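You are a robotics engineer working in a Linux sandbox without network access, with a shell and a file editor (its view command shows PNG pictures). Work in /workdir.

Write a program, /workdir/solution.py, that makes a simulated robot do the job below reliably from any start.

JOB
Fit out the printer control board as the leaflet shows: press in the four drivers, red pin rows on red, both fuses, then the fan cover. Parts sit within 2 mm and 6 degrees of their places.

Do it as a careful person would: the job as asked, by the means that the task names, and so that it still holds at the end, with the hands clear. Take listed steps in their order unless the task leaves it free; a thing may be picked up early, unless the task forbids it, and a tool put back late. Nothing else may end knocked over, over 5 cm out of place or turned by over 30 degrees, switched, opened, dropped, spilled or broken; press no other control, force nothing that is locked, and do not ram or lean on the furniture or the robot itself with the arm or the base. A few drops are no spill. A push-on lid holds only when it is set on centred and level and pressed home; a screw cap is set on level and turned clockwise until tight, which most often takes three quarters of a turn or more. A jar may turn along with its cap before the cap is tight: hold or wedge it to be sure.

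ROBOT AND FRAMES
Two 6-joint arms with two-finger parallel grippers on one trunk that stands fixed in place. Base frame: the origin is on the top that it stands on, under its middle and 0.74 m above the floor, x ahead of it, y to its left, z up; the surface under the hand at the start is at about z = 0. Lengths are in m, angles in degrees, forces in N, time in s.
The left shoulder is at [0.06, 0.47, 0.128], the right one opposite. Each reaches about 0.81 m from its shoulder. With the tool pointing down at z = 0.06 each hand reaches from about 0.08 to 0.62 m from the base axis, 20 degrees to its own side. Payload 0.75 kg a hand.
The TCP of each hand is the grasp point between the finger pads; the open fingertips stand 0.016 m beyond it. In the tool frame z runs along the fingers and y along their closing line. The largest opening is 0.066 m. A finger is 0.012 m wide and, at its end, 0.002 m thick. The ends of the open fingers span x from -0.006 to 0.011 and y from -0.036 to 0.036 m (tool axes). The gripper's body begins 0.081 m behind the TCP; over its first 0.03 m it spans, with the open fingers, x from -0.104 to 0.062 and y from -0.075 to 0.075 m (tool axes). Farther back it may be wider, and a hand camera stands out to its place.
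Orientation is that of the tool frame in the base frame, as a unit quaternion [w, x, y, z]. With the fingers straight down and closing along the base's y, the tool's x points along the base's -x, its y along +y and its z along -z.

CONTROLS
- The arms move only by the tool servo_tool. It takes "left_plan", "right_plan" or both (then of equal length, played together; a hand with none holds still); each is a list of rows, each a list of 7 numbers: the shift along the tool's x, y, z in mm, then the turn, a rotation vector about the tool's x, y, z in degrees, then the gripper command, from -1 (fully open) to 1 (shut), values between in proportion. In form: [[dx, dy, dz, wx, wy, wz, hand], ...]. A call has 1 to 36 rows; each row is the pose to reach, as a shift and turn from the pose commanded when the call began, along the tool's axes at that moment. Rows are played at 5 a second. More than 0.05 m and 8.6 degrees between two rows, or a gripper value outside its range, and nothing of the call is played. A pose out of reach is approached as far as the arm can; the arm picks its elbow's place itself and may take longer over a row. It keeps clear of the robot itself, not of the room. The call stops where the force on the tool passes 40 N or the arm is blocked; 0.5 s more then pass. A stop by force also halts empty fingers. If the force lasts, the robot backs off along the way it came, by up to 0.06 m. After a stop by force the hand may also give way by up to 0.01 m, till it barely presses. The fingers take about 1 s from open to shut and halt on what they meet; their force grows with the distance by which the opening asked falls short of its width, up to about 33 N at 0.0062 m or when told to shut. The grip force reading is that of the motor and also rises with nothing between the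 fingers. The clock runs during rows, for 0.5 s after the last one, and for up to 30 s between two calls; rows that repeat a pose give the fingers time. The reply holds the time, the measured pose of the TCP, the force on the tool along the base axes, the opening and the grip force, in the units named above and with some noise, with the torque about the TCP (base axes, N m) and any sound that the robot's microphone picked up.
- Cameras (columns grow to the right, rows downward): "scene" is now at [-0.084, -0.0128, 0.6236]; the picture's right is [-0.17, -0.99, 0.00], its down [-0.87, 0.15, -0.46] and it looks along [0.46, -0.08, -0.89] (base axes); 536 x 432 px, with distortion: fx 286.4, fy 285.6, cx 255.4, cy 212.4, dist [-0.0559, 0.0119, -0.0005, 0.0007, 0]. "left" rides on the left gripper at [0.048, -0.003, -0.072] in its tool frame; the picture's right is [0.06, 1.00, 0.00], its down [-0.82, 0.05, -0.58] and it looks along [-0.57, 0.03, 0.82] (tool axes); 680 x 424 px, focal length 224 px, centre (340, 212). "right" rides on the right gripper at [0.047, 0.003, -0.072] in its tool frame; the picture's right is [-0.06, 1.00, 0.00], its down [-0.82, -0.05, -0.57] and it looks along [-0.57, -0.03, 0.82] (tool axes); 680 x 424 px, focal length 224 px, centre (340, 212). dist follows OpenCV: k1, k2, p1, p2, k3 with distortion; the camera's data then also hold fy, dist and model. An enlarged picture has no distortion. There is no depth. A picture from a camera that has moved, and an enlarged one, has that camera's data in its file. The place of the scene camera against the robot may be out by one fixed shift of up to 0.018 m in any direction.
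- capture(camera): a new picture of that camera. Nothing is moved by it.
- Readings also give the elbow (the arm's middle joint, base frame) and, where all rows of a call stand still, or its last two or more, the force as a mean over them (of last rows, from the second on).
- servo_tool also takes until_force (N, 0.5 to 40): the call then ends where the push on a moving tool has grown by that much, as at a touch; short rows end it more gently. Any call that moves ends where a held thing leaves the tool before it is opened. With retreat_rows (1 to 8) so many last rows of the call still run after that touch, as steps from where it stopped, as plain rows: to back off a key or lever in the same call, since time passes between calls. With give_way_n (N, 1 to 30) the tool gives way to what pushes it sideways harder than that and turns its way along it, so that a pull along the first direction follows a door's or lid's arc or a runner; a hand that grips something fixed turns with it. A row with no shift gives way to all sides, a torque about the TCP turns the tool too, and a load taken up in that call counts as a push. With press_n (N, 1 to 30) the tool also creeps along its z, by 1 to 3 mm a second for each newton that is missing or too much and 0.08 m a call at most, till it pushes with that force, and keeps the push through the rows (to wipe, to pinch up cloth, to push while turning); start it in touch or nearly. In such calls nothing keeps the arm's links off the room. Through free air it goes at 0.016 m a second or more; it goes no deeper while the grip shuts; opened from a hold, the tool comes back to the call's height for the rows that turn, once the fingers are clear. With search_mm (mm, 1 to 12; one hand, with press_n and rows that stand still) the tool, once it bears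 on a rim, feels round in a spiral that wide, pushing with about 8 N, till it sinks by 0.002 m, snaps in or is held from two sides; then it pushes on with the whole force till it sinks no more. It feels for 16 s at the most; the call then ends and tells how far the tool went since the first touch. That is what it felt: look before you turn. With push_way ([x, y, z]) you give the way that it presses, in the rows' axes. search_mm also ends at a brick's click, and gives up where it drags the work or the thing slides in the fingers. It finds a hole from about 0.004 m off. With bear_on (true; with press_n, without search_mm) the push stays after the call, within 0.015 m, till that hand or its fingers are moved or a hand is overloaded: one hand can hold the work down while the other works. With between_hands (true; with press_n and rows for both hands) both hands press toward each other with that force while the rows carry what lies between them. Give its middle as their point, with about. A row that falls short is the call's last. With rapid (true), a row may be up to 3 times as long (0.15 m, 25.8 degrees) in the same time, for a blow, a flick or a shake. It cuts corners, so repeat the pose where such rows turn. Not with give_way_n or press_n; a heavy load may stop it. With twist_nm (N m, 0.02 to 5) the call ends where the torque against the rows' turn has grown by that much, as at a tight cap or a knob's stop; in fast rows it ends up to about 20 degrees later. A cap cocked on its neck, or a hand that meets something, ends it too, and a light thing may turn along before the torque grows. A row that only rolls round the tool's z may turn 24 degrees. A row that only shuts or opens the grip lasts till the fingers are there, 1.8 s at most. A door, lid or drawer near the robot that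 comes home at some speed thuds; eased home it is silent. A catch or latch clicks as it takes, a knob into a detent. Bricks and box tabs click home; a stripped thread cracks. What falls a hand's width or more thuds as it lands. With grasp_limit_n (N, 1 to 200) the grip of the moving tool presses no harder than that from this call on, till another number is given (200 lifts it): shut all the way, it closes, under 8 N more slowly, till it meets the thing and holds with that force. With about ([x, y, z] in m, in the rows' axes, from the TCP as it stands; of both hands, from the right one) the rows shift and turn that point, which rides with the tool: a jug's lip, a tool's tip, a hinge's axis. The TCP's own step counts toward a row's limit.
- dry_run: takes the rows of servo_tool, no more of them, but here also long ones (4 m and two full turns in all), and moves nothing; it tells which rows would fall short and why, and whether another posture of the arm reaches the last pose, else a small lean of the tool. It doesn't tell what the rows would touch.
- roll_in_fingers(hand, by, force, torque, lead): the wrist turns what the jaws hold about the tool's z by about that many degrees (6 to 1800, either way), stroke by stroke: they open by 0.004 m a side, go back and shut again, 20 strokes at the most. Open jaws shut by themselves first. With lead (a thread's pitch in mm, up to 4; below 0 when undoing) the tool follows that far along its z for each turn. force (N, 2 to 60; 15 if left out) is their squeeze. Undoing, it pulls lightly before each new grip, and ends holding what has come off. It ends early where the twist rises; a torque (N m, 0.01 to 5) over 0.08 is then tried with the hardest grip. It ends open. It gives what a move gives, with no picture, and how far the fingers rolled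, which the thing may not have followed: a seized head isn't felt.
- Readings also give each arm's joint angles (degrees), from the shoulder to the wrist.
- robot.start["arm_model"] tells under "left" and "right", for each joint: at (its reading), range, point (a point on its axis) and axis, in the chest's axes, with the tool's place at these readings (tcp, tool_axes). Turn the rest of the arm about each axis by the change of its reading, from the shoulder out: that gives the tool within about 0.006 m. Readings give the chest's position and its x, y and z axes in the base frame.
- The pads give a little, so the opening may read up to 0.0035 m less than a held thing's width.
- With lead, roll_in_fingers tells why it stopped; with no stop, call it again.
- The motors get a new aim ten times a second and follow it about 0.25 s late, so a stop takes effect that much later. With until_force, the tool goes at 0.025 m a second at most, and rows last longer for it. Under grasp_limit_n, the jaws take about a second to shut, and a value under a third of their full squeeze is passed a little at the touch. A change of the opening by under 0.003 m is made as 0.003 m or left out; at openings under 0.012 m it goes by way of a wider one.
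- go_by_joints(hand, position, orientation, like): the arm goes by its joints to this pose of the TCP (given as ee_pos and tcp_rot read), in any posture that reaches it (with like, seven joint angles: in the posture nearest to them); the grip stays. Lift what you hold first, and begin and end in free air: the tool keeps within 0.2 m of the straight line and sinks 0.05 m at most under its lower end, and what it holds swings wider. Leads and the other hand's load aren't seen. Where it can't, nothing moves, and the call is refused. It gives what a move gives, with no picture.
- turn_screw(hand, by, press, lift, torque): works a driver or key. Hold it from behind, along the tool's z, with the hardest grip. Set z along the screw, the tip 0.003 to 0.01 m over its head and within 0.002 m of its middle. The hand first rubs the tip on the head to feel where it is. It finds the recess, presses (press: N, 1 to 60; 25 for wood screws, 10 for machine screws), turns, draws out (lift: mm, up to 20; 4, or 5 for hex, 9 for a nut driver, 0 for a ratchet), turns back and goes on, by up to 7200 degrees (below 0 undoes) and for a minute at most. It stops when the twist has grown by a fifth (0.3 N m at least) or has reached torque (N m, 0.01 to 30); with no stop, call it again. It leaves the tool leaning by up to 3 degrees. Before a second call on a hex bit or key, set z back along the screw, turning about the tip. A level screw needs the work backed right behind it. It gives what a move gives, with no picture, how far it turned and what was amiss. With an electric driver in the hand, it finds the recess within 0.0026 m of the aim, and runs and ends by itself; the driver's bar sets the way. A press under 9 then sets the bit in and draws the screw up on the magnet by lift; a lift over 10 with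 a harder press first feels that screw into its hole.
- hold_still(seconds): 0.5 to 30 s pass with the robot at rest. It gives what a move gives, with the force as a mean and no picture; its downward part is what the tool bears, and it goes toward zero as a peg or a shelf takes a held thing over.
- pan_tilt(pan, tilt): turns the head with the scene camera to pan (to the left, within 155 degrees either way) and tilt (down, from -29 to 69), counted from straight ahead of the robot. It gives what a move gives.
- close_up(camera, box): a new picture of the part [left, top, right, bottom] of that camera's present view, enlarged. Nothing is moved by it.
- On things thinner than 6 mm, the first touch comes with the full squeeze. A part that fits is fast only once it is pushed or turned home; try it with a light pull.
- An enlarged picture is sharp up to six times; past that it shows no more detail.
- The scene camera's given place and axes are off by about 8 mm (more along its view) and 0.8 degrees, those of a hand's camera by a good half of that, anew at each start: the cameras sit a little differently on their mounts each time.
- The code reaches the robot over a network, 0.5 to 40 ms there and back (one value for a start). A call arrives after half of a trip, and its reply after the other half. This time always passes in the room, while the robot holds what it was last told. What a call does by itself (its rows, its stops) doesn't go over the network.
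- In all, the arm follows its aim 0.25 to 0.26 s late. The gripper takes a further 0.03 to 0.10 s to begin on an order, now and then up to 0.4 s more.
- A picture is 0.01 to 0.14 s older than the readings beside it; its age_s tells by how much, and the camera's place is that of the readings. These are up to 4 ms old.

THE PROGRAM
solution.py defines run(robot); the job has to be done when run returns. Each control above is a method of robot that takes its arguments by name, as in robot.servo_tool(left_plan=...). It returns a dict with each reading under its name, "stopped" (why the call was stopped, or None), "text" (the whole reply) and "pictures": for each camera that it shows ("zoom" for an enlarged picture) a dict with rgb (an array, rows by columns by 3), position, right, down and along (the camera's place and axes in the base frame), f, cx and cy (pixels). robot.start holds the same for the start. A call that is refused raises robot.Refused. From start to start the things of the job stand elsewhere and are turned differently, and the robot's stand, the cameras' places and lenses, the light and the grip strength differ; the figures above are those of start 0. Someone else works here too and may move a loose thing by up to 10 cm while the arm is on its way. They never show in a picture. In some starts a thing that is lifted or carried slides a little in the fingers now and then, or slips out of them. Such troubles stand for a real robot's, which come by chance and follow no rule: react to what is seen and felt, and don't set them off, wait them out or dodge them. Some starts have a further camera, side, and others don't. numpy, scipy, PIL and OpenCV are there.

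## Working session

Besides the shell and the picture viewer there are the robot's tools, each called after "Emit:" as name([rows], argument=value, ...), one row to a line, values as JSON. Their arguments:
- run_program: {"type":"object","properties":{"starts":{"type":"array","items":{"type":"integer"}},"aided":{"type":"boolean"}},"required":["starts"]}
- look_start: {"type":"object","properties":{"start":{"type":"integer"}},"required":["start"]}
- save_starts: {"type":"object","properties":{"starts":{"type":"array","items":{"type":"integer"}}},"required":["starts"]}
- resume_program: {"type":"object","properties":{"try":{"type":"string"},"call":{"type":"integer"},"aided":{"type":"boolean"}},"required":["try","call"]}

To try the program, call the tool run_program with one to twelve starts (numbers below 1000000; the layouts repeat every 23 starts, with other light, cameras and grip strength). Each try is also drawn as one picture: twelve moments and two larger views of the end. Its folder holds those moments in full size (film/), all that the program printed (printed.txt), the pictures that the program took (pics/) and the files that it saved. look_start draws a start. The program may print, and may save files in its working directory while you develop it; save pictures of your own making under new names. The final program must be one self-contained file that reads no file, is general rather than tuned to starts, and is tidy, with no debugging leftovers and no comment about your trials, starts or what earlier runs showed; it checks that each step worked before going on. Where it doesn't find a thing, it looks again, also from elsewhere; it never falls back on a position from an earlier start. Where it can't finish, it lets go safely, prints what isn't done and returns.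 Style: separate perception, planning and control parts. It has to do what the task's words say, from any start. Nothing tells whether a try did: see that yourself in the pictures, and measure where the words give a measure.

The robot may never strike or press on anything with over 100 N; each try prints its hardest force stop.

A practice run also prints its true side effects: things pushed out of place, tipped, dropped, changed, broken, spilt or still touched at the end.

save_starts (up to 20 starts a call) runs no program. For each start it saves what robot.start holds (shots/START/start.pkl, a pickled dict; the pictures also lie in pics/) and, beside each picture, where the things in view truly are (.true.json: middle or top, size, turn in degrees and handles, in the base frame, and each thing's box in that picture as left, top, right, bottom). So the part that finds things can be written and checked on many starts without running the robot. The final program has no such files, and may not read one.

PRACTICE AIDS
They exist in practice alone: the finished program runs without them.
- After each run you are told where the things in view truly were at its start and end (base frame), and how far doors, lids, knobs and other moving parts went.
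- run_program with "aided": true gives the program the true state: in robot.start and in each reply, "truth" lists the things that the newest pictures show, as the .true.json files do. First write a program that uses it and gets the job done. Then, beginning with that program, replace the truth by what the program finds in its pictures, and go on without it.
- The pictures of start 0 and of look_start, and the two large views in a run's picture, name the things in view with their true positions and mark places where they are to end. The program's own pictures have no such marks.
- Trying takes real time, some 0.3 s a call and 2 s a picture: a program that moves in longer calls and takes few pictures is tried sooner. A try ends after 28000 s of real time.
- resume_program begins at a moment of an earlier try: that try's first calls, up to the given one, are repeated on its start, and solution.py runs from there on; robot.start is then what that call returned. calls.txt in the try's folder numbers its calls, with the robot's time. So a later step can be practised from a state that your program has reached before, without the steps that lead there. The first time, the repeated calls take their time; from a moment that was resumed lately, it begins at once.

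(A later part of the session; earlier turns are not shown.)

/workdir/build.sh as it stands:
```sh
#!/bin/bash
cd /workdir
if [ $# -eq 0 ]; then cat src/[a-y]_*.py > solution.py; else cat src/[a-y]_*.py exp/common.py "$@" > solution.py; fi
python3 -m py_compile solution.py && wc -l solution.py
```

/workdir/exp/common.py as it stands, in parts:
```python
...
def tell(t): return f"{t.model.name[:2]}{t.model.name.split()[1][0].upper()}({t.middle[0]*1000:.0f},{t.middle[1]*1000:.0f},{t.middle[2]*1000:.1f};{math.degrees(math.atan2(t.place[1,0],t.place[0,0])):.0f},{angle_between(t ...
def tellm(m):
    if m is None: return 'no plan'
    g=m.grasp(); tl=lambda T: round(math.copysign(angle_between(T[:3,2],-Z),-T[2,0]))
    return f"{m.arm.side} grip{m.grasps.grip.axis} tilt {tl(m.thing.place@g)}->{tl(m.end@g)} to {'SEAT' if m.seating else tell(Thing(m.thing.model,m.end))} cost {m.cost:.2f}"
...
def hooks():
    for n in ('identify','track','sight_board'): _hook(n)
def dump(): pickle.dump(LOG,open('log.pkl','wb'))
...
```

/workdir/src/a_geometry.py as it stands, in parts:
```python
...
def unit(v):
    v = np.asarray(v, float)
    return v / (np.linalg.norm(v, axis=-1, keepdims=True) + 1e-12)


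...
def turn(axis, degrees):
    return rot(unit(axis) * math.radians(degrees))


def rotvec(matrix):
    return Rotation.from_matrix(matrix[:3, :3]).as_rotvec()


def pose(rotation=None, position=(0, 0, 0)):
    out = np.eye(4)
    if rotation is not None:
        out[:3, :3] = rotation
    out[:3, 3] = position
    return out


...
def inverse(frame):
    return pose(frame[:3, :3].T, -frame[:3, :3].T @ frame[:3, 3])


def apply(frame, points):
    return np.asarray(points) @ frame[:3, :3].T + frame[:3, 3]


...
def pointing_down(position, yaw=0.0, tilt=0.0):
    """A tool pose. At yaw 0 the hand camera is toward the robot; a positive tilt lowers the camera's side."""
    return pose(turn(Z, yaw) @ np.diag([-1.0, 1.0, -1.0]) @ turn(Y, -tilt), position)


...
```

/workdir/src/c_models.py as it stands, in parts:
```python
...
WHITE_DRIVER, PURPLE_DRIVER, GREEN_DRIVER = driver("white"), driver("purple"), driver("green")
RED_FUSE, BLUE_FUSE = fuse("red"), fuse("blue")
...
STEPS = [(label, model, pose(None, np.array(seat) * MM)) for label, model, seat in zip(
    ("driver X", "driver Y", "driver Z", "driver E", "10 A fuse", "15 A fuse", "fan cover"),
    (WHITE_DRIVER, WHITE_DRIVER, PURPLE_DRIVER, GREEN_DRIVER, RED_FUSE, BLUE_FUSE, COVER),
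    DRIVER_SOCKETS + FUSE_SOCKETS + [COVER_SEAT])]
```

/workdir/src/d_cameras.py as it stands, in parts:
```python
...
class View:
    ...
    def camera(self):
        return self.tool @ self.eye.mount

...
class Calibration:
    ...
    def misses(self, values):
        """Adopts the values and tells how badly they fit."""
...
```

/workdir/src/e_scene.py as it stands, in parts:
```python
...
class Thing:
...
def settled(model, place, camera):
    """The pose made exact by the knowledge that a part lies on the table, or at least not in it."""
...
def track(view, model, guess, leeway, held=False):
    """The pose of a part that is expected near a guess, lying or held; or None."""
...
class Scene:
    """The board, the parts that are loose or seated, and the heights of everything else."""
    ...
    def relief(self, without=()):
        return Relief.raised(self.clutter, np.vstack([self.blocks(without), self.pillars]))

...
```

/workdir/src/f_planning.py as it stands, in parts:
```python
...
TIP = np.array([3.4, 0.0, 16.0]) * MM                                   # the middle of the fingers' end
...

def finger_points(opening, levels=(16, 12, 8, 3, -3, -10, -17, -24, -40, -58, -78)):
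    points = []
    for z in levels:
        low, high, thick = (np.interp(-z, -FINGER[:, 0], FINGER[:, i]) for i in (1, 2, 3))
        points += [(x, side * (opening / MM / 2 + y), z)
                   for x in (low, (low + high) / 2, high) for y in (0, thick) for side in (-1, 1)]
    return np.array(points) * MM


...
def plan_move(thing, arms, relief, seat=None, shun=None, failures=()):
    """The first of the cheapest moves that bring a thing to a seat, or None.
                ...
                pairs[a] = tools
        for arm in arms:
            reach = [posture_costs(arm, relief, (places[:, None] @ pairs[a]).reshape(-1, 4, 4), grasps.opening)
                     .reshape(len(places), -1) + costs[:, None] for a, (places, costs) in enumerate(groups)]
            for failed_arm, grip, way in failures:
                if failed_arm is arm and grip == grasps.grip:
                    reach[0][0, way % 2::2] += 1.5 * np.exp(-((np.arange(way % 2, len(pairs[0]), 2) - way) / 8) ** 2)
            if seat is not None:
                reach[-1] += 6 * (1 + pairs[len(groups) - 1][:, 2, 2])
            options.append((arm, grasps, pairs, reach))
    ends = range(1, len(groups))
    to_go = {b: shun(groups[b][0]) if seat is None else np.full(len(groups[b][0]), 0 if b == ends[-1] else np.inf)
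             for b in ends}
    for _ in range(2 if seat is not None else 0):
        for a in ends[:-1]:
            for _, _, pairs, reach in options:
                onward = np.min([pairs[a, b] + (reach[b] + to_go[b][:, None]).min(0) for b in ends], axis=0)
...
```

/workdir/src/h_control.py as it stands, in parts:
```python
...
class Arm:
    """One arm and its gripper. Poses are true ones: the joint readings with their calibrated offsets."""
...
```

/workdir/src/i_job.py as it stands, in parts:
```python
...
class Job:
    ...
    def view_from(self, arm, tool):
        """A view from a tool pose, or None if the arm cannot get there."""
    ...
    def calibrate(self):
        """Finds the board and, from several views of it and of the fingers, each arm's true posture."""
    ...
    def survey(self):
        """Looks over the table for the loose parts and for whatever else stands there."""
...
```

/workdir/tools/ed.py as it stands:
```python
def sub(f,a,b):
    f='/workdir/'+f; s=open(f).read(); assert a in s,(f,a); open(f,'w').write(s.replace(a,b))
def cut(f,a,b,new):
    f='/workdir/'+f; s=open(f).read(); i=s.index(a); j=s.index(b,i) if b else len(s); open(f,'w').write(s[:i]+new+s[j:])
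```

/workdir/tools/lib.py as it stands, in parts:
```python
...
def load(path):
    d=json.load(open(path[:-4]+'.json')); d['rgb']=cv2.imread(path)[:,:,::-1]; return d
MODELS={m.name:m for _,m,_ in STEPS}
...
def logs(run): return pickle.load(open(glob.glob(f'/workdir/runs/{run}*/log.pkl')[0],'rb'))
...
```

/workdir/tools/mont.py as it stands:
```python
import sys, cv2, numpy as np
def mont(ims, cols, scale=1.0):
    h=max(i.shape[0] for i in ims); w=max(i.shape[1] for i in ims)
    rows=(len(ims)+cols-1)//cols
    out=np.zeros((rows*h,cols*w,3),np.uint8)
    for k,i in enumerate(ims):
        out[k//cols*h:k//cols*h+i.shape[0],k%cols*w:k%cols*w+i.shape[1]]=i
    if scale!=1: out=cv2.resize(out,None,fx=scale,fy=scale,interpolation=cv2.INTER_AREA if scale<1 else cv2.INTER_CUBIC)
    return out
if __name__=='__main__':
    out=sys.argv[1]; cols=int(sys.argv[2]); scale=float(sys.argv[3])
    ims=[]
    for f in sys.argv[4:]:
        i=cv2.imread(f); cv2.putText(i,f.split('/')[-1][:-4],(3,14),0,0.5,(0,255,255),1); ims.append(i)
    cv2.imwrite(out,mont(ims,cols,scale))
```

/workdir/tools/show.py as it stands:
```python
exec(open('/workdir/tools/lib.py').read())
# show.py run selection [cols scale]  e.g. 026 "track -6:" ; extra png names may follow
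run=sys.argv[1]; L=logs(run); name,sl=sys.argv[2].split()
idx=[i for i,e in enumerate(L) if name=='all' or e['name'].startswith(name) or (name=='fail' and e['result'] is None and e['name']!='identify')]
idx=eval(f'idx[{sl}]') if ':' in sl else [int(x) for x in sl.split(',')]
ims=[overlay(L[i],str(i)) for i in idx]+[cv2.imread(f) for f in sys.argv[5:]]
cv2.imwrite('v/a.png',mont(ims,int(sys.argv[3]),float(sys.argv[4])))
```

Emit:
run_program(starts=[0])

```text
start 0: the program ran to its end; ended at 524 s after 471 calls; force stops 0; side effects: fuse red is still touched; picture: runs/028_start0/film.png
truly, at the start (base frame, m): white motor driver middle [0.406, -0.221, 0.008], turned -156.0 degrees; white motor driver middle [0.138, -0.162, 0.008], turned -119.0 degrees; purple motor driver middle [0.329, -0.172, 0.008], turned 161.0 degrees; green motor driver middle [0.407, -0.117, 0.008], turned -51.0 degrees; red blade fuse middle [0.395, -0.186, 0.002], turned -135.0 degrees; blue blade fuse middle [0.292, 0.098, 0.002], turned -90.0 degrees; fan cover middle [0.246, 0.178, 0.024], turned 178.0 degrees; control board leaflet middle [0.598, -0.006, 0.133], turned -86.0 degrees; yellow air duct middle [0.364, 0.231, 0.011], turned -90.0 degrees; green air duct middle [0.42, 0.241, 0.011], turned -90.0 degrees; fuse holder middle [0.235, -0.198, 0.006], turned -90.0 degrees; fan shroud middle [0.39, 0.31, 0.023], turned -90.0 degrees; carriage front plate middle [0.27, 0.325, 0.014], turned -90.0 degrees; hot end middle [0.403, 0.375, 0.011], turned -90.0 degrees
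truly, at the end (base frame, m): white motor driver middle [0.479, -0.16, 0.008], turned 144.0 degrees; white motor driver middle [0.181, -0.252, 0.008], turned -110.0 degrees; purple motor driver middle [0.329, -0.172, 0.008], turned 161.0 degrees; green motor driver middle [0.407, -0.117, 0.008], turned -51.0 degrees; red blade fuse middle [0.101, -0.362, 0.009], turned -2.0 degrees; blue blade fuse middle [0.292, 0.098, 0.002], turned -90.0 degrees; fan cover middle [0.328, -0.03, 0.034], turned 90.0 degrees; wheel spacer middle [0.217, 0.449, 0.005], turned 90.0 degrees; wheel spacer middle [0.217, 0.493, 0.005], turned 90.0 degrees; carriage back plate middle [0.31, 0.515, 0.027], turned -90.0 degrees; carriage front plate middle [0.27, 0.325, 0.014], turned -90.0 degrees; wheel spacer middle [0.217, 0.537, 0.005], turned 90.0 degrees; hot end middle [0.403, 0.375, 0.011], turned -90.0 degrees; fuse holder middle [0.235, -0.198, 0.006], turned -90.0 degrees; hot end clamp middle [0.425, 0.44, 0.013], turned -90.0 degrees; fan shroud middle [0.39, 0.31, 0.023], turned -90.0 degrees
0.25  8.08] [-0.16  0.07 -0.35]
    held 0.0179 [-0.25 -0.   -0.43] [-0.03 -2.89 -0.08]
    insert [1.3 0.  0. ] 0.2667 [ 0.26 -0.39  6.44] [ 0.5  -0.16  0.39]
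    held 0.0179 [-0.18 -0.03  0.81] [ 0.01  0.57 -0.25]
    insert [-1.3  0.   0. ] 0.2706 [-0.56 -0.3   6.63] [ 0.27 -0.07 -0.12]
    held 0.0179 [-0.4  -0.03  0.37] [ 0.03 -2.01 -0.24]
    insert [0.  1.3 0. ] 0.0394 [-0.25  0.18  7.45] [-0.05  0.23  0.45]
    held 0.0179 [-0.36 -0.01  0.38] [-0.14 -2.07  0.06]
    insert [ 0.  -1.3  0. ] 0.2256 [-0.7  -1.47  5.22] [ 0.59 -0.12 -0.28]
    held 0.0179 [ 0.05 -0.06 -0.07] [ 0.32 -2.36 -1.47]
the red fuse does not go in
False
fan cover 404.8
    faC(246,179,24.0;165,90) left grip1 tilt 38->-52 to faC(120,-150,29.0;-140,0) cost 2.36
    again 0.5074 0.0115
    pick miss [ 0.11  2.3  -0.82] opening 0.039
    held 0.039 [0.07 0.16 1.22] [-1.1  -0.04  0.77]
    SLID 2.998
    held 0.039 [0.94 0.07 1.25] [ 0.51  3.18 -0.67]
    SLID 4.678
    down [ 0.18 -0.15 -1.25]
    faC(120,-150,27.8;-140,0) right grip1 tilt 0->0 to SEAT cost 1.08
    again 2.3163 0.4906
    pick miss [-0.05 -2.1  -0.82] opening 0.039
    held 0.039 [-0.13 -0.04  7.74] [-0.34  1.33 -0.17]
    SLID 6.8259
    held 0.039 [-0.07 -0.15  0.09] [-0.04 -0.13 -0.  ]
    board (0.85, 185) [ 0.65  0.27 -0.25] [-0.64 -1.36 -0.07]
    insert [0. 0. 0.] 0.3342 [-0.36 -1.02  1.85] [-0.99  0.64 -0.1 ]
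    board None [0. 0. 0.] [0. 0. 0.]
    stands [-0.58 -0.07  1.35] [-0.17 -0.63 -0.08]
    touch [0.08 0.61 1.35]
    6 [-0.02  0.3   1.26] [-4.6 -8.3  7.7] {"right joints allow a turn about the tool's z of": [110.0, -230.0]}
    9 [-0.02  0.31  1.24] [-1.8 -2.7 11.4] {"right joints allow a turn about the tool's z of": [110.0, -230.0]}
    12 [-0.02  0.22  1.15] [ 1.5  3.3 15.9] {"right joints allow a turn about the tool's z of": [110.0, -230.0]}
    15 [-0.04  0.22  1.16] [-1.2 -2.  16.8] {"right joints allow a turn about the tool's z of": [110.0, -230.0]}
    18 [-0.04  0.22  1.06] [ 4.3  7.7 23.3] {"right joints allow a turn about the tool's z of": [110.0, -230.0]}
    21 [ 0.02  0.67 -0.03] [ 4.3  8.3 26.1] {"right joints allow a turn about the tool's z of": [110.0, -230.0], 'heard': 'snap'}
    24 [ 0.01  0.56 -0.11] [ 5.1  9.8 32.1] {"right joints allow a turn about the tool's z of": [110.0, -230.0]}
    27 [ 0.05  0.55 -0.17] [ 7.5 12.4 34.8] {"right joints allow a turn about the tool's z of": [110.0, -230.0]}
    rest [-0.19  0.76  3.05]
    after [-0.3   0.08  0.01] [-0.16 -0.63 -0.08]
True
```

```bash
cd /workdir; head -75 runs/028_start0/printed.txt | cut -c1-150; ls runs/028_start0
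```

```text
missing [] blF(291,98,2.2;0,87) faC(246,179,24.0;165,90) grD(407,-116,7.5;-141,105) whD(139,-162,7.5;151,105) reF(395,-186,2.2;-45,87) puD(329,-172,7.
driver X 120.7
    whD(139,-162,7.5;151,105) right grip0 tilt -17->-17 to whD(120,-150,7.5;100,105) cost 4.30
the white driver is not where it was
    whD(406,-222,7.5;113,105) right grip0 tilt -21->-21 to whD(120,-150,7.5;100,105) cost 4.33
    again 0.7954 0.0742
    pick miss [ 1.1  -0.11  0.64] opening 0.0127
    held 0.0127 [ 3.05 -0.22 -0.32] [-1.21 -3.35  0.36]
    SLID 3.4445
    held 0.0127 [-0.07 -0.    0.03] [-0.02 -0.02 -0.  ]
    down [-1.16  0.14 -0.25]
    whD(119,-150,7.2;100,105) right grip0 tilt 53->-52 to SEAT cost 3.91
    again 3.3205 0.5514
    pick miss [-0.8  -0.87 -0.22] opening 0.0127
    held 0.0127 [ 0.09 -0.1   1.91] [-0.01 -0.41  0.35]
    held 0.0127 [-0.31 -0.12  2.6 ] [ 0.06 -1.08  0.27]
    board None [0. 0. 0.] [0. 0. 0.]
    insert [0. 0. 0.] 0.3463 [0.53 0.49 7.73] [ 0.05  0.04 -0.07]
    held 0.0127 [ 0.   -0.07  2.11] [ 0.03 -0.76  0.29]
    insert [1.3 0.  0. ] 0.1466 [1.83 0.83 7.59] [ 0.22  0.02 -0.02]
    held 0.0127 [-0.96 -0.03  1.23] [ 0.01 -1.63  0.1 ]
    insert [-1.3  0.   0. ] 1.0715 [-0.43  1.29 11.22] [ 0.84 -0.17  0.11]
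    held 0.0127 [-1.4   0.    1.48] [-0.09 -3.01  0.09]
    insert [0.  1.3 0. ] 0.5067 [ 1.3   2.87 10.62] [ 0.09  0.09 -0.3 ]
    held 0.0127 [-1.67 -0.02  2.38] [-0.   -2.12  0.02]
    insert [ 0.  -1.3  0. ] 0.3339 [ 1.35 -0.11 10.63] [ 0.08  0.17 -0.14]
    held 0.0127 [-2.04 -0.05  3.68] [ 0.14 -0.6   0.  ]
the white driver does not go in
False
10 A fuse 291.1
    reF(395,-186,2.2;-45,87) right grip1 tilt 43->-44 to SEAT cost 3.56
the right arm stopped: stopped in row 20 (right hand): the held thing left the tool; the commanded pose is now the measured one
    reF(395,-186,2.2;-45,87) right grip1 tilt 43->-44 to SEAT cost 3.56
    again 0.7974 0.3508
    pick miss [-0.33  0.59 -0.26] opening 0.0179
    held 0.0179 [ 0.42 -0.01 -1.22] [-0.03  0.09 -0.09]
    held 0.0179 [-0.59 -0.03  0.87] [-0.02 -1.56 -0.07]
    board (0.84, 432) [0.67 0.67 0.53] [-0.54  0.12 -0.17]
    insert [0. 0. 0.] 0.0886 [-0.21 -0.25  8.08] [-0.16  0.07 -0.35]
    held 0.0179 [-0.25 -0.   -0.43] [-0.03 -2.89 -0.08]
    insert [1.3 0.  0. ] 0.2667 [ 0.26 -0.39  6.44] [ 0.5  -0.16  0.39]
    held 0.0179 [-0.18 -0.03  0.81] [ 0.01  0.57 -0.25]
    insert [-1.3  0.   0. ] 0.2706 [-0.56 -0.3   6.63] [ 0.27 -0.07 -0.12]
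    held 0.0179 [-0.4  -0.03  0.37] [ 0.03 -2.01 -0.24]
    insert [0.  1.3 0. ] 0.0394 [-0.25  0.18  7.45] [-0.05  0.23  0.45]
    held 0.0179 [-0.36 -0.01  0.38] [-0.14 -2.07  0.06]
    insert [ 0.  -1.3  0. ] 0.2256 [-0.7  -1.47  5.22] [ 0.59 -0.12 -0.28]
    held 0.0179 [ 0.05 -0.06 -0.07] [ 0.32 -2.36 -1.47]
the red fuse does not go in
False
fan cover 404.8
    faC(246,179,24.0;165,90) left grip1 tilt 38->-52 to faC(120,-150,29.0;-140,0) cost 2.36
    again 0.5074 0.0115
    pick miss [ 0.11  2.3  -0.82] opening 0.039
    held 0.039 [0.07 0.16 1.22] [-1.1  -0.04  0.77]
    SLID 2.998
    held 0.039 [0.94 0.07 1.25] [ 0.51  3.18 -0.67]
    SLID 4.678
    down [ 0.18 -0.15 -1.25]
    faC(120,-150,27.8;-140,0) right grip1 tilt 0->0 to SEAT cost 1.08
    again 2.3163 0.4906
    pick miss [-0.05 -2.1  -0.82] opening 0.039
    held 0.039 [-0.13 -0.04  7.74] [-0.34  1.33 -0.17]
    SLID 6.8259
    held 0.039 [-0.07 -0.15  0.09] [-0.04 -0.13 -0.  ]
    board (0.85, 185) [ 0.65  0.27 -0.25] [-0.64 -1.36 -0.07]
    insert [0. 0. 0.] 0.3342 [-0.36 -1.02  1.85] [-0.99  0.64 -0.1 ]
    board None [0. 0. 0.] [0. 0. 0.]
    stands [-0.58 -0.07  1.35] [-0.17 -0.63 -0.08]
    touch [0.08 0.61 1.35]
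    6 [-0.02  0.3   1.26] [-4.6 -8.3  7.7] {"right joints allow a turn about the tool's z of": [110.0, -230.0]}
    9 [-0.02  0.31  1.24] [-1.8 -2.7 11.4] {"right joints allow a turn about the tool's z of": [110.0, -230.0]}
    12 [-0.02  0.22  1.15] [ 1.5  3.3 15.9] {"right joints allow a turn about the tool's z of": [110.0, -230.0]}
    15 [-0.04  0.22  1.16] [-1.2 -2.  16.8] {"right joints allow a turn about the tool's z of": [110.0, -230.0]}
    18 [-0.04  0.22  1.06] [ 4.3  7.7 23.3] {"right joints allow a turn about the tool's z of": [110.0, -230.0]}
calls.txt
film
film.png
in259.png
in264.png
in273.png
in282.png
in290.png
in376.png
in382.png
in390.png
in394.png
in404.png
in489.png
log.pkl
pics
printed.txt
solution.py
```

```bash
cd /workdir; r=runs/028_start0; python3 tools/mont.py v/a.png 4 0.6 $r/in259.png $r/in264.png $r/in273.png $r/in290.png $r/in376.png $r/in382.png $r/in390.png $r/in394.png $r/in404.png $r/in489.png; ls $r/film
```

```text
00_0s.png
01_25s.png
02_47s.png
03_73s.png
04_107s.png
05_144s.png
06_178s.png
07_234s.png
08_298s.png
09_371s.png
10_437s.png
11_524s.png
```

View /workdir/v/a.png

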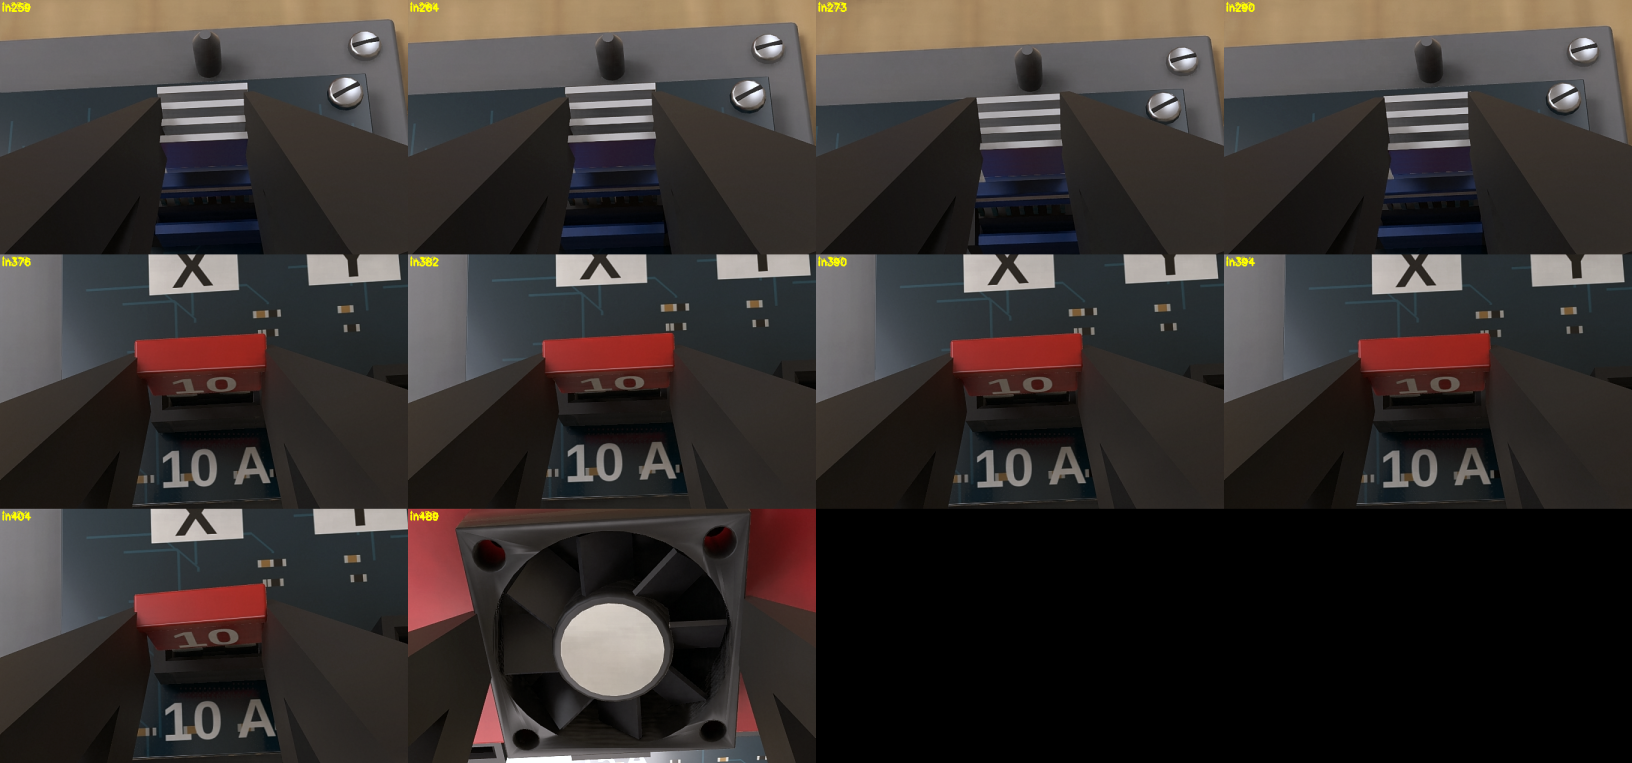

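View /workdir/runs/028_start0/film.png

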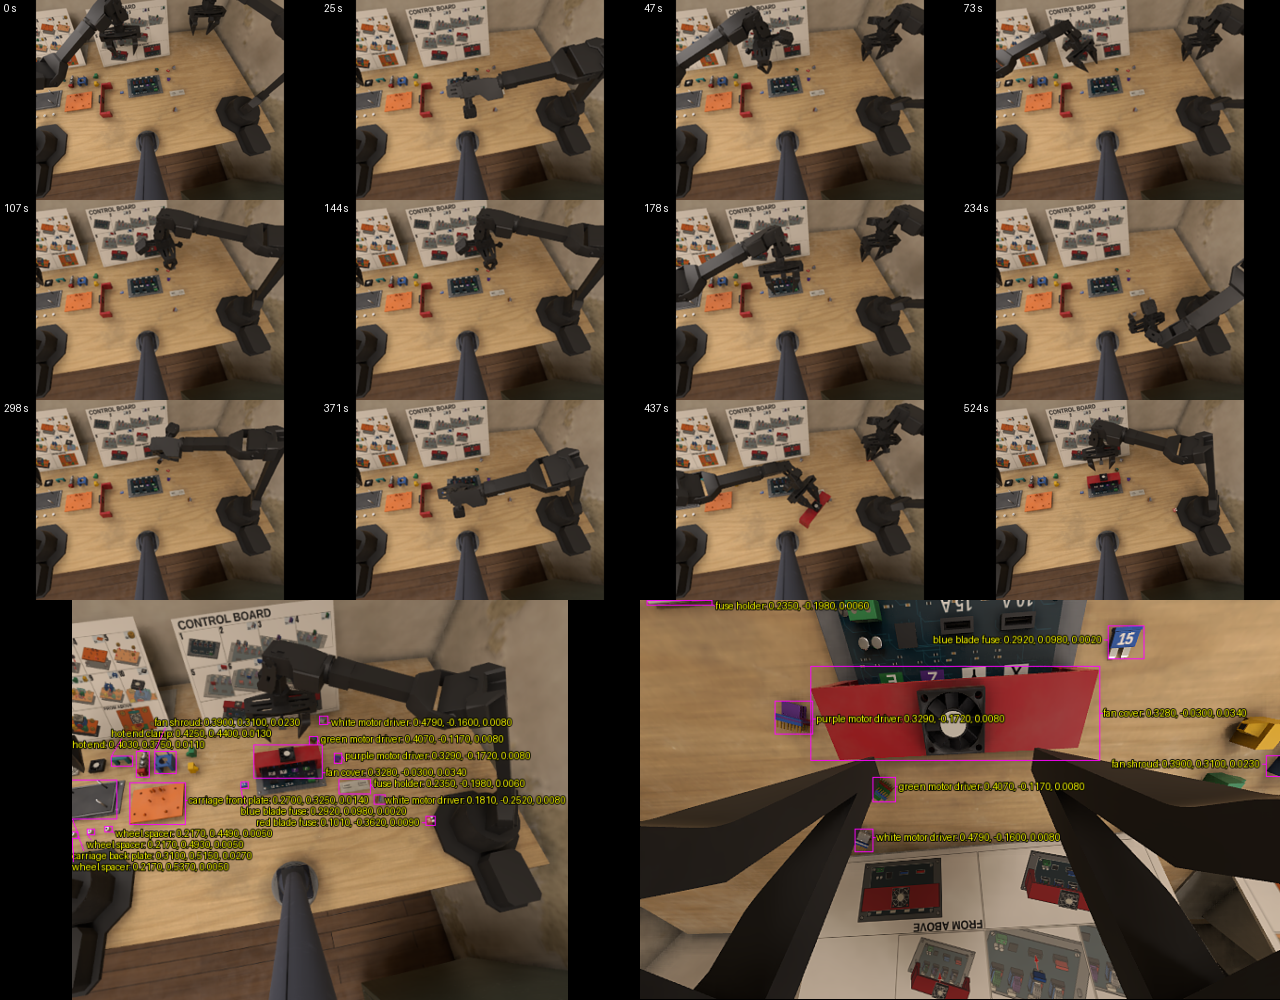

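```bash
cd /workdir; python3 - <<'E'
exec(open('/workdir/tools/lib.py').read())
L=logs('028')
print([(i,e['name'][:2],round(e['t']),e['result'] is not None) for i,e in enumerate(L) if e['name']=='track'])
E
```

```text
[(29, 'tr', 136, False), (37, 'tr', 196, True), (38, 'tr', 206, True), (39, 'tr', 210, True), (40, 'tr', 234, True), (41, 'tr', 244, True), (42, 'tr', 251, True), (44, 'tr', 260, True), (45, 'tr', 265, True), (46, 'tr', 274, True), (47, 'tr', 284, True), (48, 'tr', 291, True), (56, 'tr', 354, True), (57, 'tr', 364, True), (58, 'tr', 371, True), (60, 'tr', 377, True), (61, 'tr', 384, True), (62, 'tr', 391, True), (63, 'tr', 396, True), (64, 'tr', 405, True), (65, 'tr', 419, True), (66, 'tr', 431, True), (67, 'tr', 437, True), (68, 'tr', 461, True), (69, 'tr', 474, True), (70, 'tr', 479, True), (72, 'tr', 502, True), (74, 'tr', 524, True)]
```

```bash
cd /workdir; python3 tools/show.py 028 "all 37,38,41,42,57,58" 2 1.15
```

```text
(no output)
```

View /workdir/v/a.png

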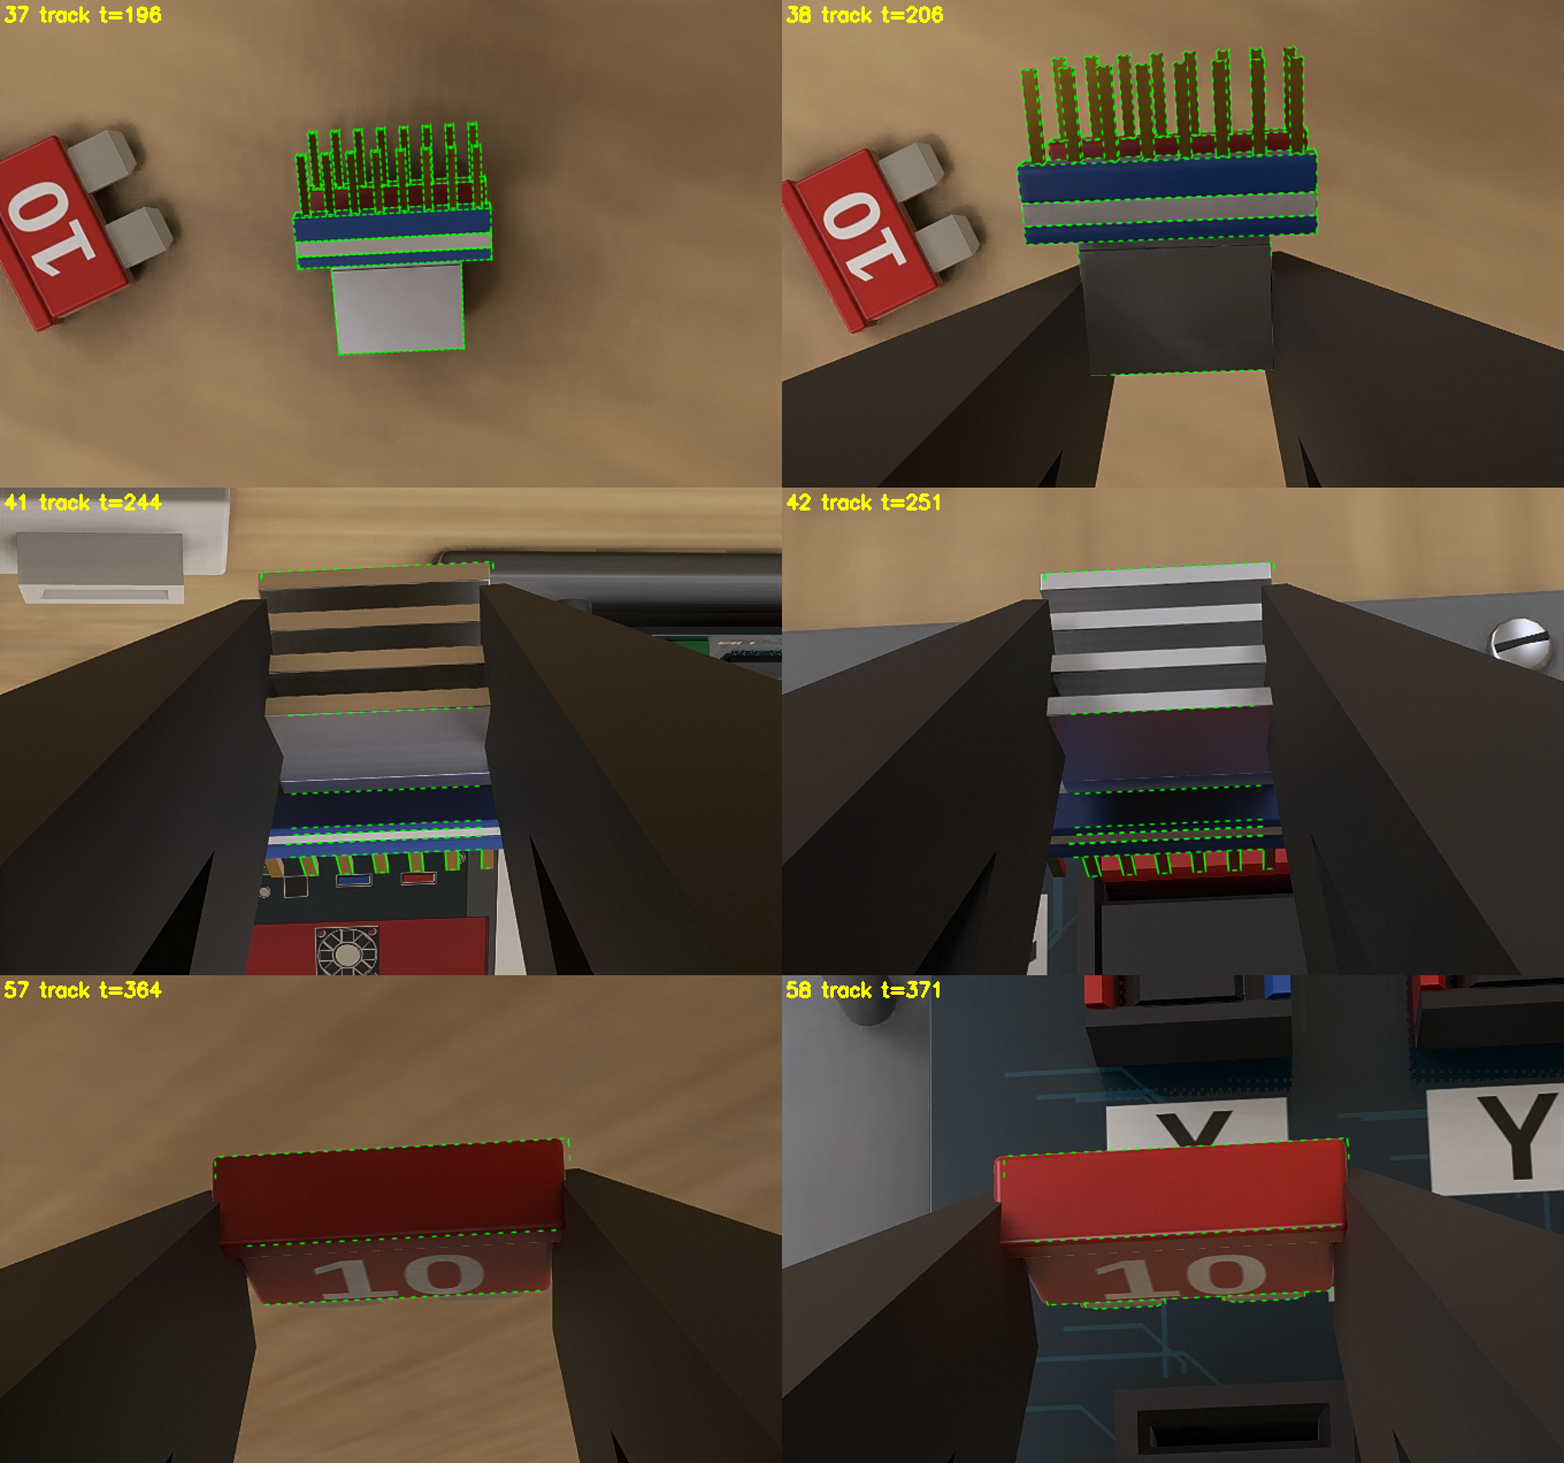

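```bash
cd /workdir; cat > exp/e6.py <<'E'
def run(robot):
    hooks()
    try: run2(robot)
    finally: dump()
def run2(robot):
    j=Job(robot); j.calibrate(); j.survey(); sc=j.scene
    pickle.dump(dict(board=sc.board,pillars=sc.pillars,clutter=sc.clutter.astype(np.float16),loose=[(t.model.name,t.place) for t in sc.loose],
        arms=[(a.side,a.offsets,a.elbow_room) for a in j.arms],start={k:v for k,v in robot.start.items() if k!='pictures'}),open('scene.pkl','wb'))
    print([ (np.degrees(a.offsets)) for a in j.arms], np.abs(j.calibration.misses(j.calibration.values)[24:]).mean())
    for thing in [t for t in sc.loose if t.model is GREEN_DRIVER]+[t for t in sc.loose if t.model is BLUE_FUSE]:
      print(tell(thing))
      for arm in j.arms:
        for yaw,tilt in ((0,0),(90,0),(180,0),(-90,0),(0,45),(0,-45),(90,45),(90,-45),(180,45),(180,-45),(-90,-45),(-90,45)):
            tool=pointing_down(thing.middle+Z*0.045,-arm.outward*yaw,tilt)@pose(None,-TIP)
            if thing.model is BLUE_FUSE and arm.side=='right': continue
            try: v=j.view_from(arm,tool)
            except Interrupted: continue
            if not v: continue
            p=track(v,thing.model,thing.place,0.008)
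            if p is None: print('none'); continue
            m=thing.model.shape.middle; s=settled(thing.model,p,v.camera); ray=unit(apply(p,m)-v.camera[:3,3]); d=apply(p,m)-thing.middle
            print(arm.side[0],yaw,tilt,'raw',d*1000,'ray %.2f'%(d@ray*1000),'perp',(d-ray*(d@ray))*1000,'set',(apply(s,m)-thing.middle)[:2]*1000,np.degrees(rotvec(p@inverse(thing.place))))
E
./build.sh exp/e6.py
```

```text
1780 solution.py
```

Emit:
run_program(starts=[0])

```text
start 0: the program ran to its end; ended at 237 s after 169 calls; force stops 0; side effects: none; picture: runs/029_start0/film.png
truly, at the start (base frame, m): white motor driver middle [0.406, -0.221, 0.008], turned -156.0 degrees; white motor driver middle [0.138, -0.162, 0.008], turned -119.0 degrees; purple motor driver middle [0.329, -0.172, 0.008], turned 161.0 degrees; green motor driver middle [0.407, -0.117, 0.008], turned -51.0 degrees; red blade fuse middle [0.395, -0.186, 0.002], turned -135.0 degrees; blue blade fuse middle [0.292, 0.098, 0.002], turned -90.0 degrees; fan cover middle [0.246, 0.178, 0.024], turned 178.0 degrees; control board leaflet middle [0.598, -0.006, 0.133], turned -86.0 degrees; yellow air duct middle [0.364, 0.231, 0.011], turned -90.0 degrees; green air duct middle [0.42, 0.241, 0.011], turned -90.0 degrees; fuse holder middle [0.235, -0.198, 0.006], turned -90.0 degrees; fan shroud middle [0.39, 0.31, 0.023], turned -90.0 degrees; carriage front plate middle [0.27, 0.325, 0.014], turned -90.0 degrees; hot end middle [0.403, 0.375, 0.011], turned -90.0 degrees
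truly, at the end (base frame, m): white motor driver middle [0.406, -0.221, 0.008], turned -156.0 degrees; white motor driver middle [0.138, -0.162, 0.008], turned -119.0 degrees; purple motor driver middle [0.329, -0.172, 0.008], turned 161.0 degrees; green motor driver middle [0.407, -0.117, 0.008], turned -51.0 degrees; red blade fuse middle [0.395, -0.186, 0.002], turned -135.0 degrees; blue blade fuse middle [0.292, 0.098, 0.002], turned -90.0 degrees; fan cover middle [0.246, 0.178, 0.024], turned 178.0 degrees; yellow air duct middle [0.364, 0.231, 0.011], turned -90.0 degrees; green air duct middle [0.42, 0.241, 0.011], turned -90.0 degrees; carriage front plate middle [0.27, 0.325, 0.014], turned -90.0 degrees; fan shroud middle [0.39, 0.31, 0.023], turned -90.0 degrees; fuse holder middle [0.235, -0.198, 0.006], turned -90.0 degrees; hot end middle [0.403, 0.375, 0.011], turned -90.0 degrees; control board leaflet middle [0.598, -0.006, 0.133], turned -86.0 degrees; wheel spacer middle [0.217, 0.449, 0.005], turned 90.0 degrees; hot end clamp middle [0.425, 0.44, 0.013], turned -90.0 degrees
[array([-0.81,  0.06, -0.28,  2.02,  0.97,  0.56]), array([ 1.14,  0.15, -0.39, -2.92,  0.72,  1.95])] 0.9987412426878424
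grD(407,-116,7.5;-141,105)
r 0 0 raw [-0.07 -0.99 -0.42] ray 0.41 perp [-0.2  -0.97 -0.02] set [-0.21 -0.97] [ 0.02 -0.44 -0.25]
r 90 0 raw [ 0.5  -1.6  -0.03] ray -0.40 perp [ 0.51 -1.49 -0.42] set [ 0.49 -1.61] [ 0.3   0.12 -0.29]
r 180 0 raw [ 1.09 -0.46 -0.06] ray -0.28 perp [ 1.01 -0.45 -0.33] set [ 1.11 -0.46] [-0.34  0.42 -0.24]
r -90 0 raw [-0.23 -0.14 -0.31] ray 0.34 perp [-0.22 -0.04  0.02] set [-0.22 -0.05] [-0.49 -0.23 -0.25]
r 0 45 raw [ 0.09 -1.36 -0.83] ray 0.68 perp [-0.41 -1.33 -0.37] set [-0.83 -1.3 ] [-0.1  -0.41 -0.14]
r 90 45 raw [ 0.4  -1.16 -0.55] ray -0.49 perp [ 0.42 -0.8  -0.87] set [ 0.37 -1.78] [ 0.25  0.05 -0.16]
r 180 -45 raw [ 0.8  -0.87  0.28] ray -0.12 perp [ 0.83 -0.86  0.17] set [ 0.87 -0.86] [-0.38  0.28 -0.39]
r -90 -45 raw [ 0.31 -0.31  0.87] ray -0.92 perp [ 0.27 -0.09 -0.03] set [ 0.28 -0.1 ] [-0.37 -0.05 -0.37]
l 90 45 raw [ 0.75 -0.83 -1.22] ray 1.48 perp [ 0.64  0.29 -0.26] set [0.61 0.58] [ 0.31 -0.14  0.12]
l -90 -45 raw [ 1.33 -0.88 -1.19] ray 1.32 perp [ 1.38 -0.55  0.09] set [ 1.38 -0.57] [ 0.53 -0.07  0.03]
blF(291,98,2.2;-180,87)
l 0 0 raw [ 0.37  0.12 -0.86] ray 0.94 perp [0.08 0.08 0.03] set [0.09 0.08] [ 0.39  0.68 -0.16]
l 90 0 raw [ 0.51 -1.76 -6.79] ray 7.02 perp [ 0.11  0.27 -0.08] set [ 0.18 -0.09] [-4.25  8.68 -0.63]
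l 180 0 raw [ 0.51  0.56 -0.78] ray 0.57 perp [ 0.68  0.59 -0.23] set [0.74 0.6 ] [ 0.51  0.66 -0.37]
l -90 0 raw [ 1.02 -0.19  0.28] ray -0.36 perp [ 1.01 -0.09 -0.07] set [ 1.01 -0.11] [-1.52 -2.18 -0.1 ]
l 0 45 raw [ 1.12  0.04 -1.12] ray 1.58 perp [-0.06 -0.04 -0.07] set [-0.14 -0.04] [ 0.48 -0.3  -0.19]
l 90 -45 raw [ 0.41  1.23 -0.13] ray 0.43 perp [0.39 1.13 0.29] set [0.41 1.19] [-1.65 -3.34 -0.25]
l 180 -45 raw [ 1.06  0.72 -0.74] ray 0.94 perp [0.83 0.76 0.18] set [0.88 0.75] [ 0.52  1.09 -0.23]
l -90 -45 raw [ 1.12 -0.03  0.45] ray -0.46 perp [ 1.11 -0.14  0.  ] set [ 1.11 -0.14] [ 2.07 -1.75 -0.28]
l -90 45 raw [ 1.1   1.39 -0.83] ray 1.54 perp [1.17 0.24 0.19] set [1.16 0.45] [-3.14 -0.75  0.09]
```

```bash
cd /workdir; cat >> tools/lib.py <<'E'
def load_scene(run):
    d=pickle.load(open(glob.glob(f'/workdir/runs/{run}*/scene.pkl')[0],'rb'))
    robot=type('R',(),dict(start=d['start'])); arms=[]
    for side,off,room in d['arms']:
        a=Arm(robot,side); a.offsets=off; a.elbow_room=room; arms.append(a)
    sc=Scene(d['board'],d['pillars']); sc.clutter=d['clutter'].astype(np.float32); sc.loose=[Thing(MODELS[n],p) for n,p in d['loose']]
    sc.seated=[Thing(MODELS[n],p) for n,p in d.get('seated',[])]
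    return sc,arms
E
cat >> exp/common.py <<'E'
def save_scene(j,name='scene.pkl'):
    sc=j.scene
    pickle.dump(dict(board=sc.board,pillars=sc.pillars,clutter=sc.clutter.astype(np.float16),loose=[(t.model.name,t.place) for t in sc.loose],seated=[(t.model.name,t.place) for t in sc.seated],
        arms=[(a.side,a.offsets,a.elbow_room) for a in j.arms],start={k:v for k,v in j.robot.start.items() if k!='pictures'}),open(name,'wb'))
E
cat > /tmp/p.py <<'E'
exec(open('/workdir/tools/ed.py').read())
sub('src/f_planning.py','reach[-1] += 6 * (1 + pairs[len(groups) - 1][:, 2, 2])','reach[-1] += 6 * (1 + pairs[len(groups) - 1][:, 2, :3] @ BEST_LEAN)')
sub('src/f_planning.py','''

def finger_points''','''BEST_LEAN = turn(Y, 12)[:, 2]                                           # "down" in the tool frame when seating a part


def finger_points''')
E
python3 /tmp/p.py
cat > dev/plan.py <<'E'
exec(open('/workdir/tools/lib.py').read())
sc,arms=load_scene(sys.argv[1])
for label_,model,seat in STEPS:
    things=[t for t in sc.loose if t.model is model]
    for n in range(4):
        ms=[plan_move(t,arms,sc.relief([t]),sc.board@seat) for t in things]
        m=min(filter(None,ms),key=lambda m:m.cost,default=None)
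        print(label_,m and tell(m.thing),tellm(m))
        if m is None: break
        m.thing.place=m.end
        if m.seating: sc.loose.remove(m.thing); sc.seated.append(m.thing); break
E
time python3 dev/plan.py 029
```

```text
driver X whD(138,-161,7.5;151,105) right grip0 tilt -17->-17 to whD(120,-150,7.5;100,105) cost 4.30
driver X whD(120,-150,7.5;100,105) right grip0 tilt 57->-48 to whD(120,-270,11.0;-160,0) cost 3.14
driver X whD(120,-270,11.0;-160,0) right grip0 tilt 12->12 to SEAT cost 1.11
driver Y whD(405,-221,7.5;113,105) right grip0 tilt -21->-21 to whD(120,-150,7.5;100,105) cost 4.33
driver Y whD(120,-150,7.5;100,105) right grip0 tilt 57->-48 to whD(120,-270,11.0;-160,0) cost 3.14
driver Y whD(120,-270,11.0;-160,0) right grip0 tilt 12->12 to SEAT cost 1.11
driver Z puD(328,-171,7.5;70,105) right grip0 tilt -1->-1 to puD(120,-150,7.5;100,105) cost 4.26
driver Z puD(120,-150,7.5;100,105) right grip0 tilt 57->-48 to puD(120,-270,11.0;-160,0) cost 3.14
driver Z puD(120,-270,11.0;-160,0) right grip0 tilt 12->12 to SEAT cost 1.11
driver E grD(407,-116,7.5;-141,105) right grip0 tilt -1->-1 to grD(120,-150,7.5;100,105) cost 4.26
driver E grD(120,-150,7.5;100,105) right grip0 tilt 57->-48 to grD(120,-270,11.0;-160,0) cost 3.14
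driver E grD(120,-270,11.0;-160,0) right grip0 tilt 12->12 to SEAT cost 1.11
10 A fuse reF(394,-186,2.2;-45,87) right grip1 tilt -35->52 to SEAT cost 3.52
15 A fuse blF(291,98,2.2;-180,87) left grip1 tilt -43->44 to SEAT cost 2.95
fan cover faC(246,178,24.0;-9,90) left grip1 tilt 38->-52 to faC(120,-150,29.0;40,0) cost 2.38
fan cover faC(120,-150,29.0;40,0) right grip1 tilt 12->12 to SEAT cost 1.10
real	0m45.652s
user	0m42.641s
sys	0m3.155s
```

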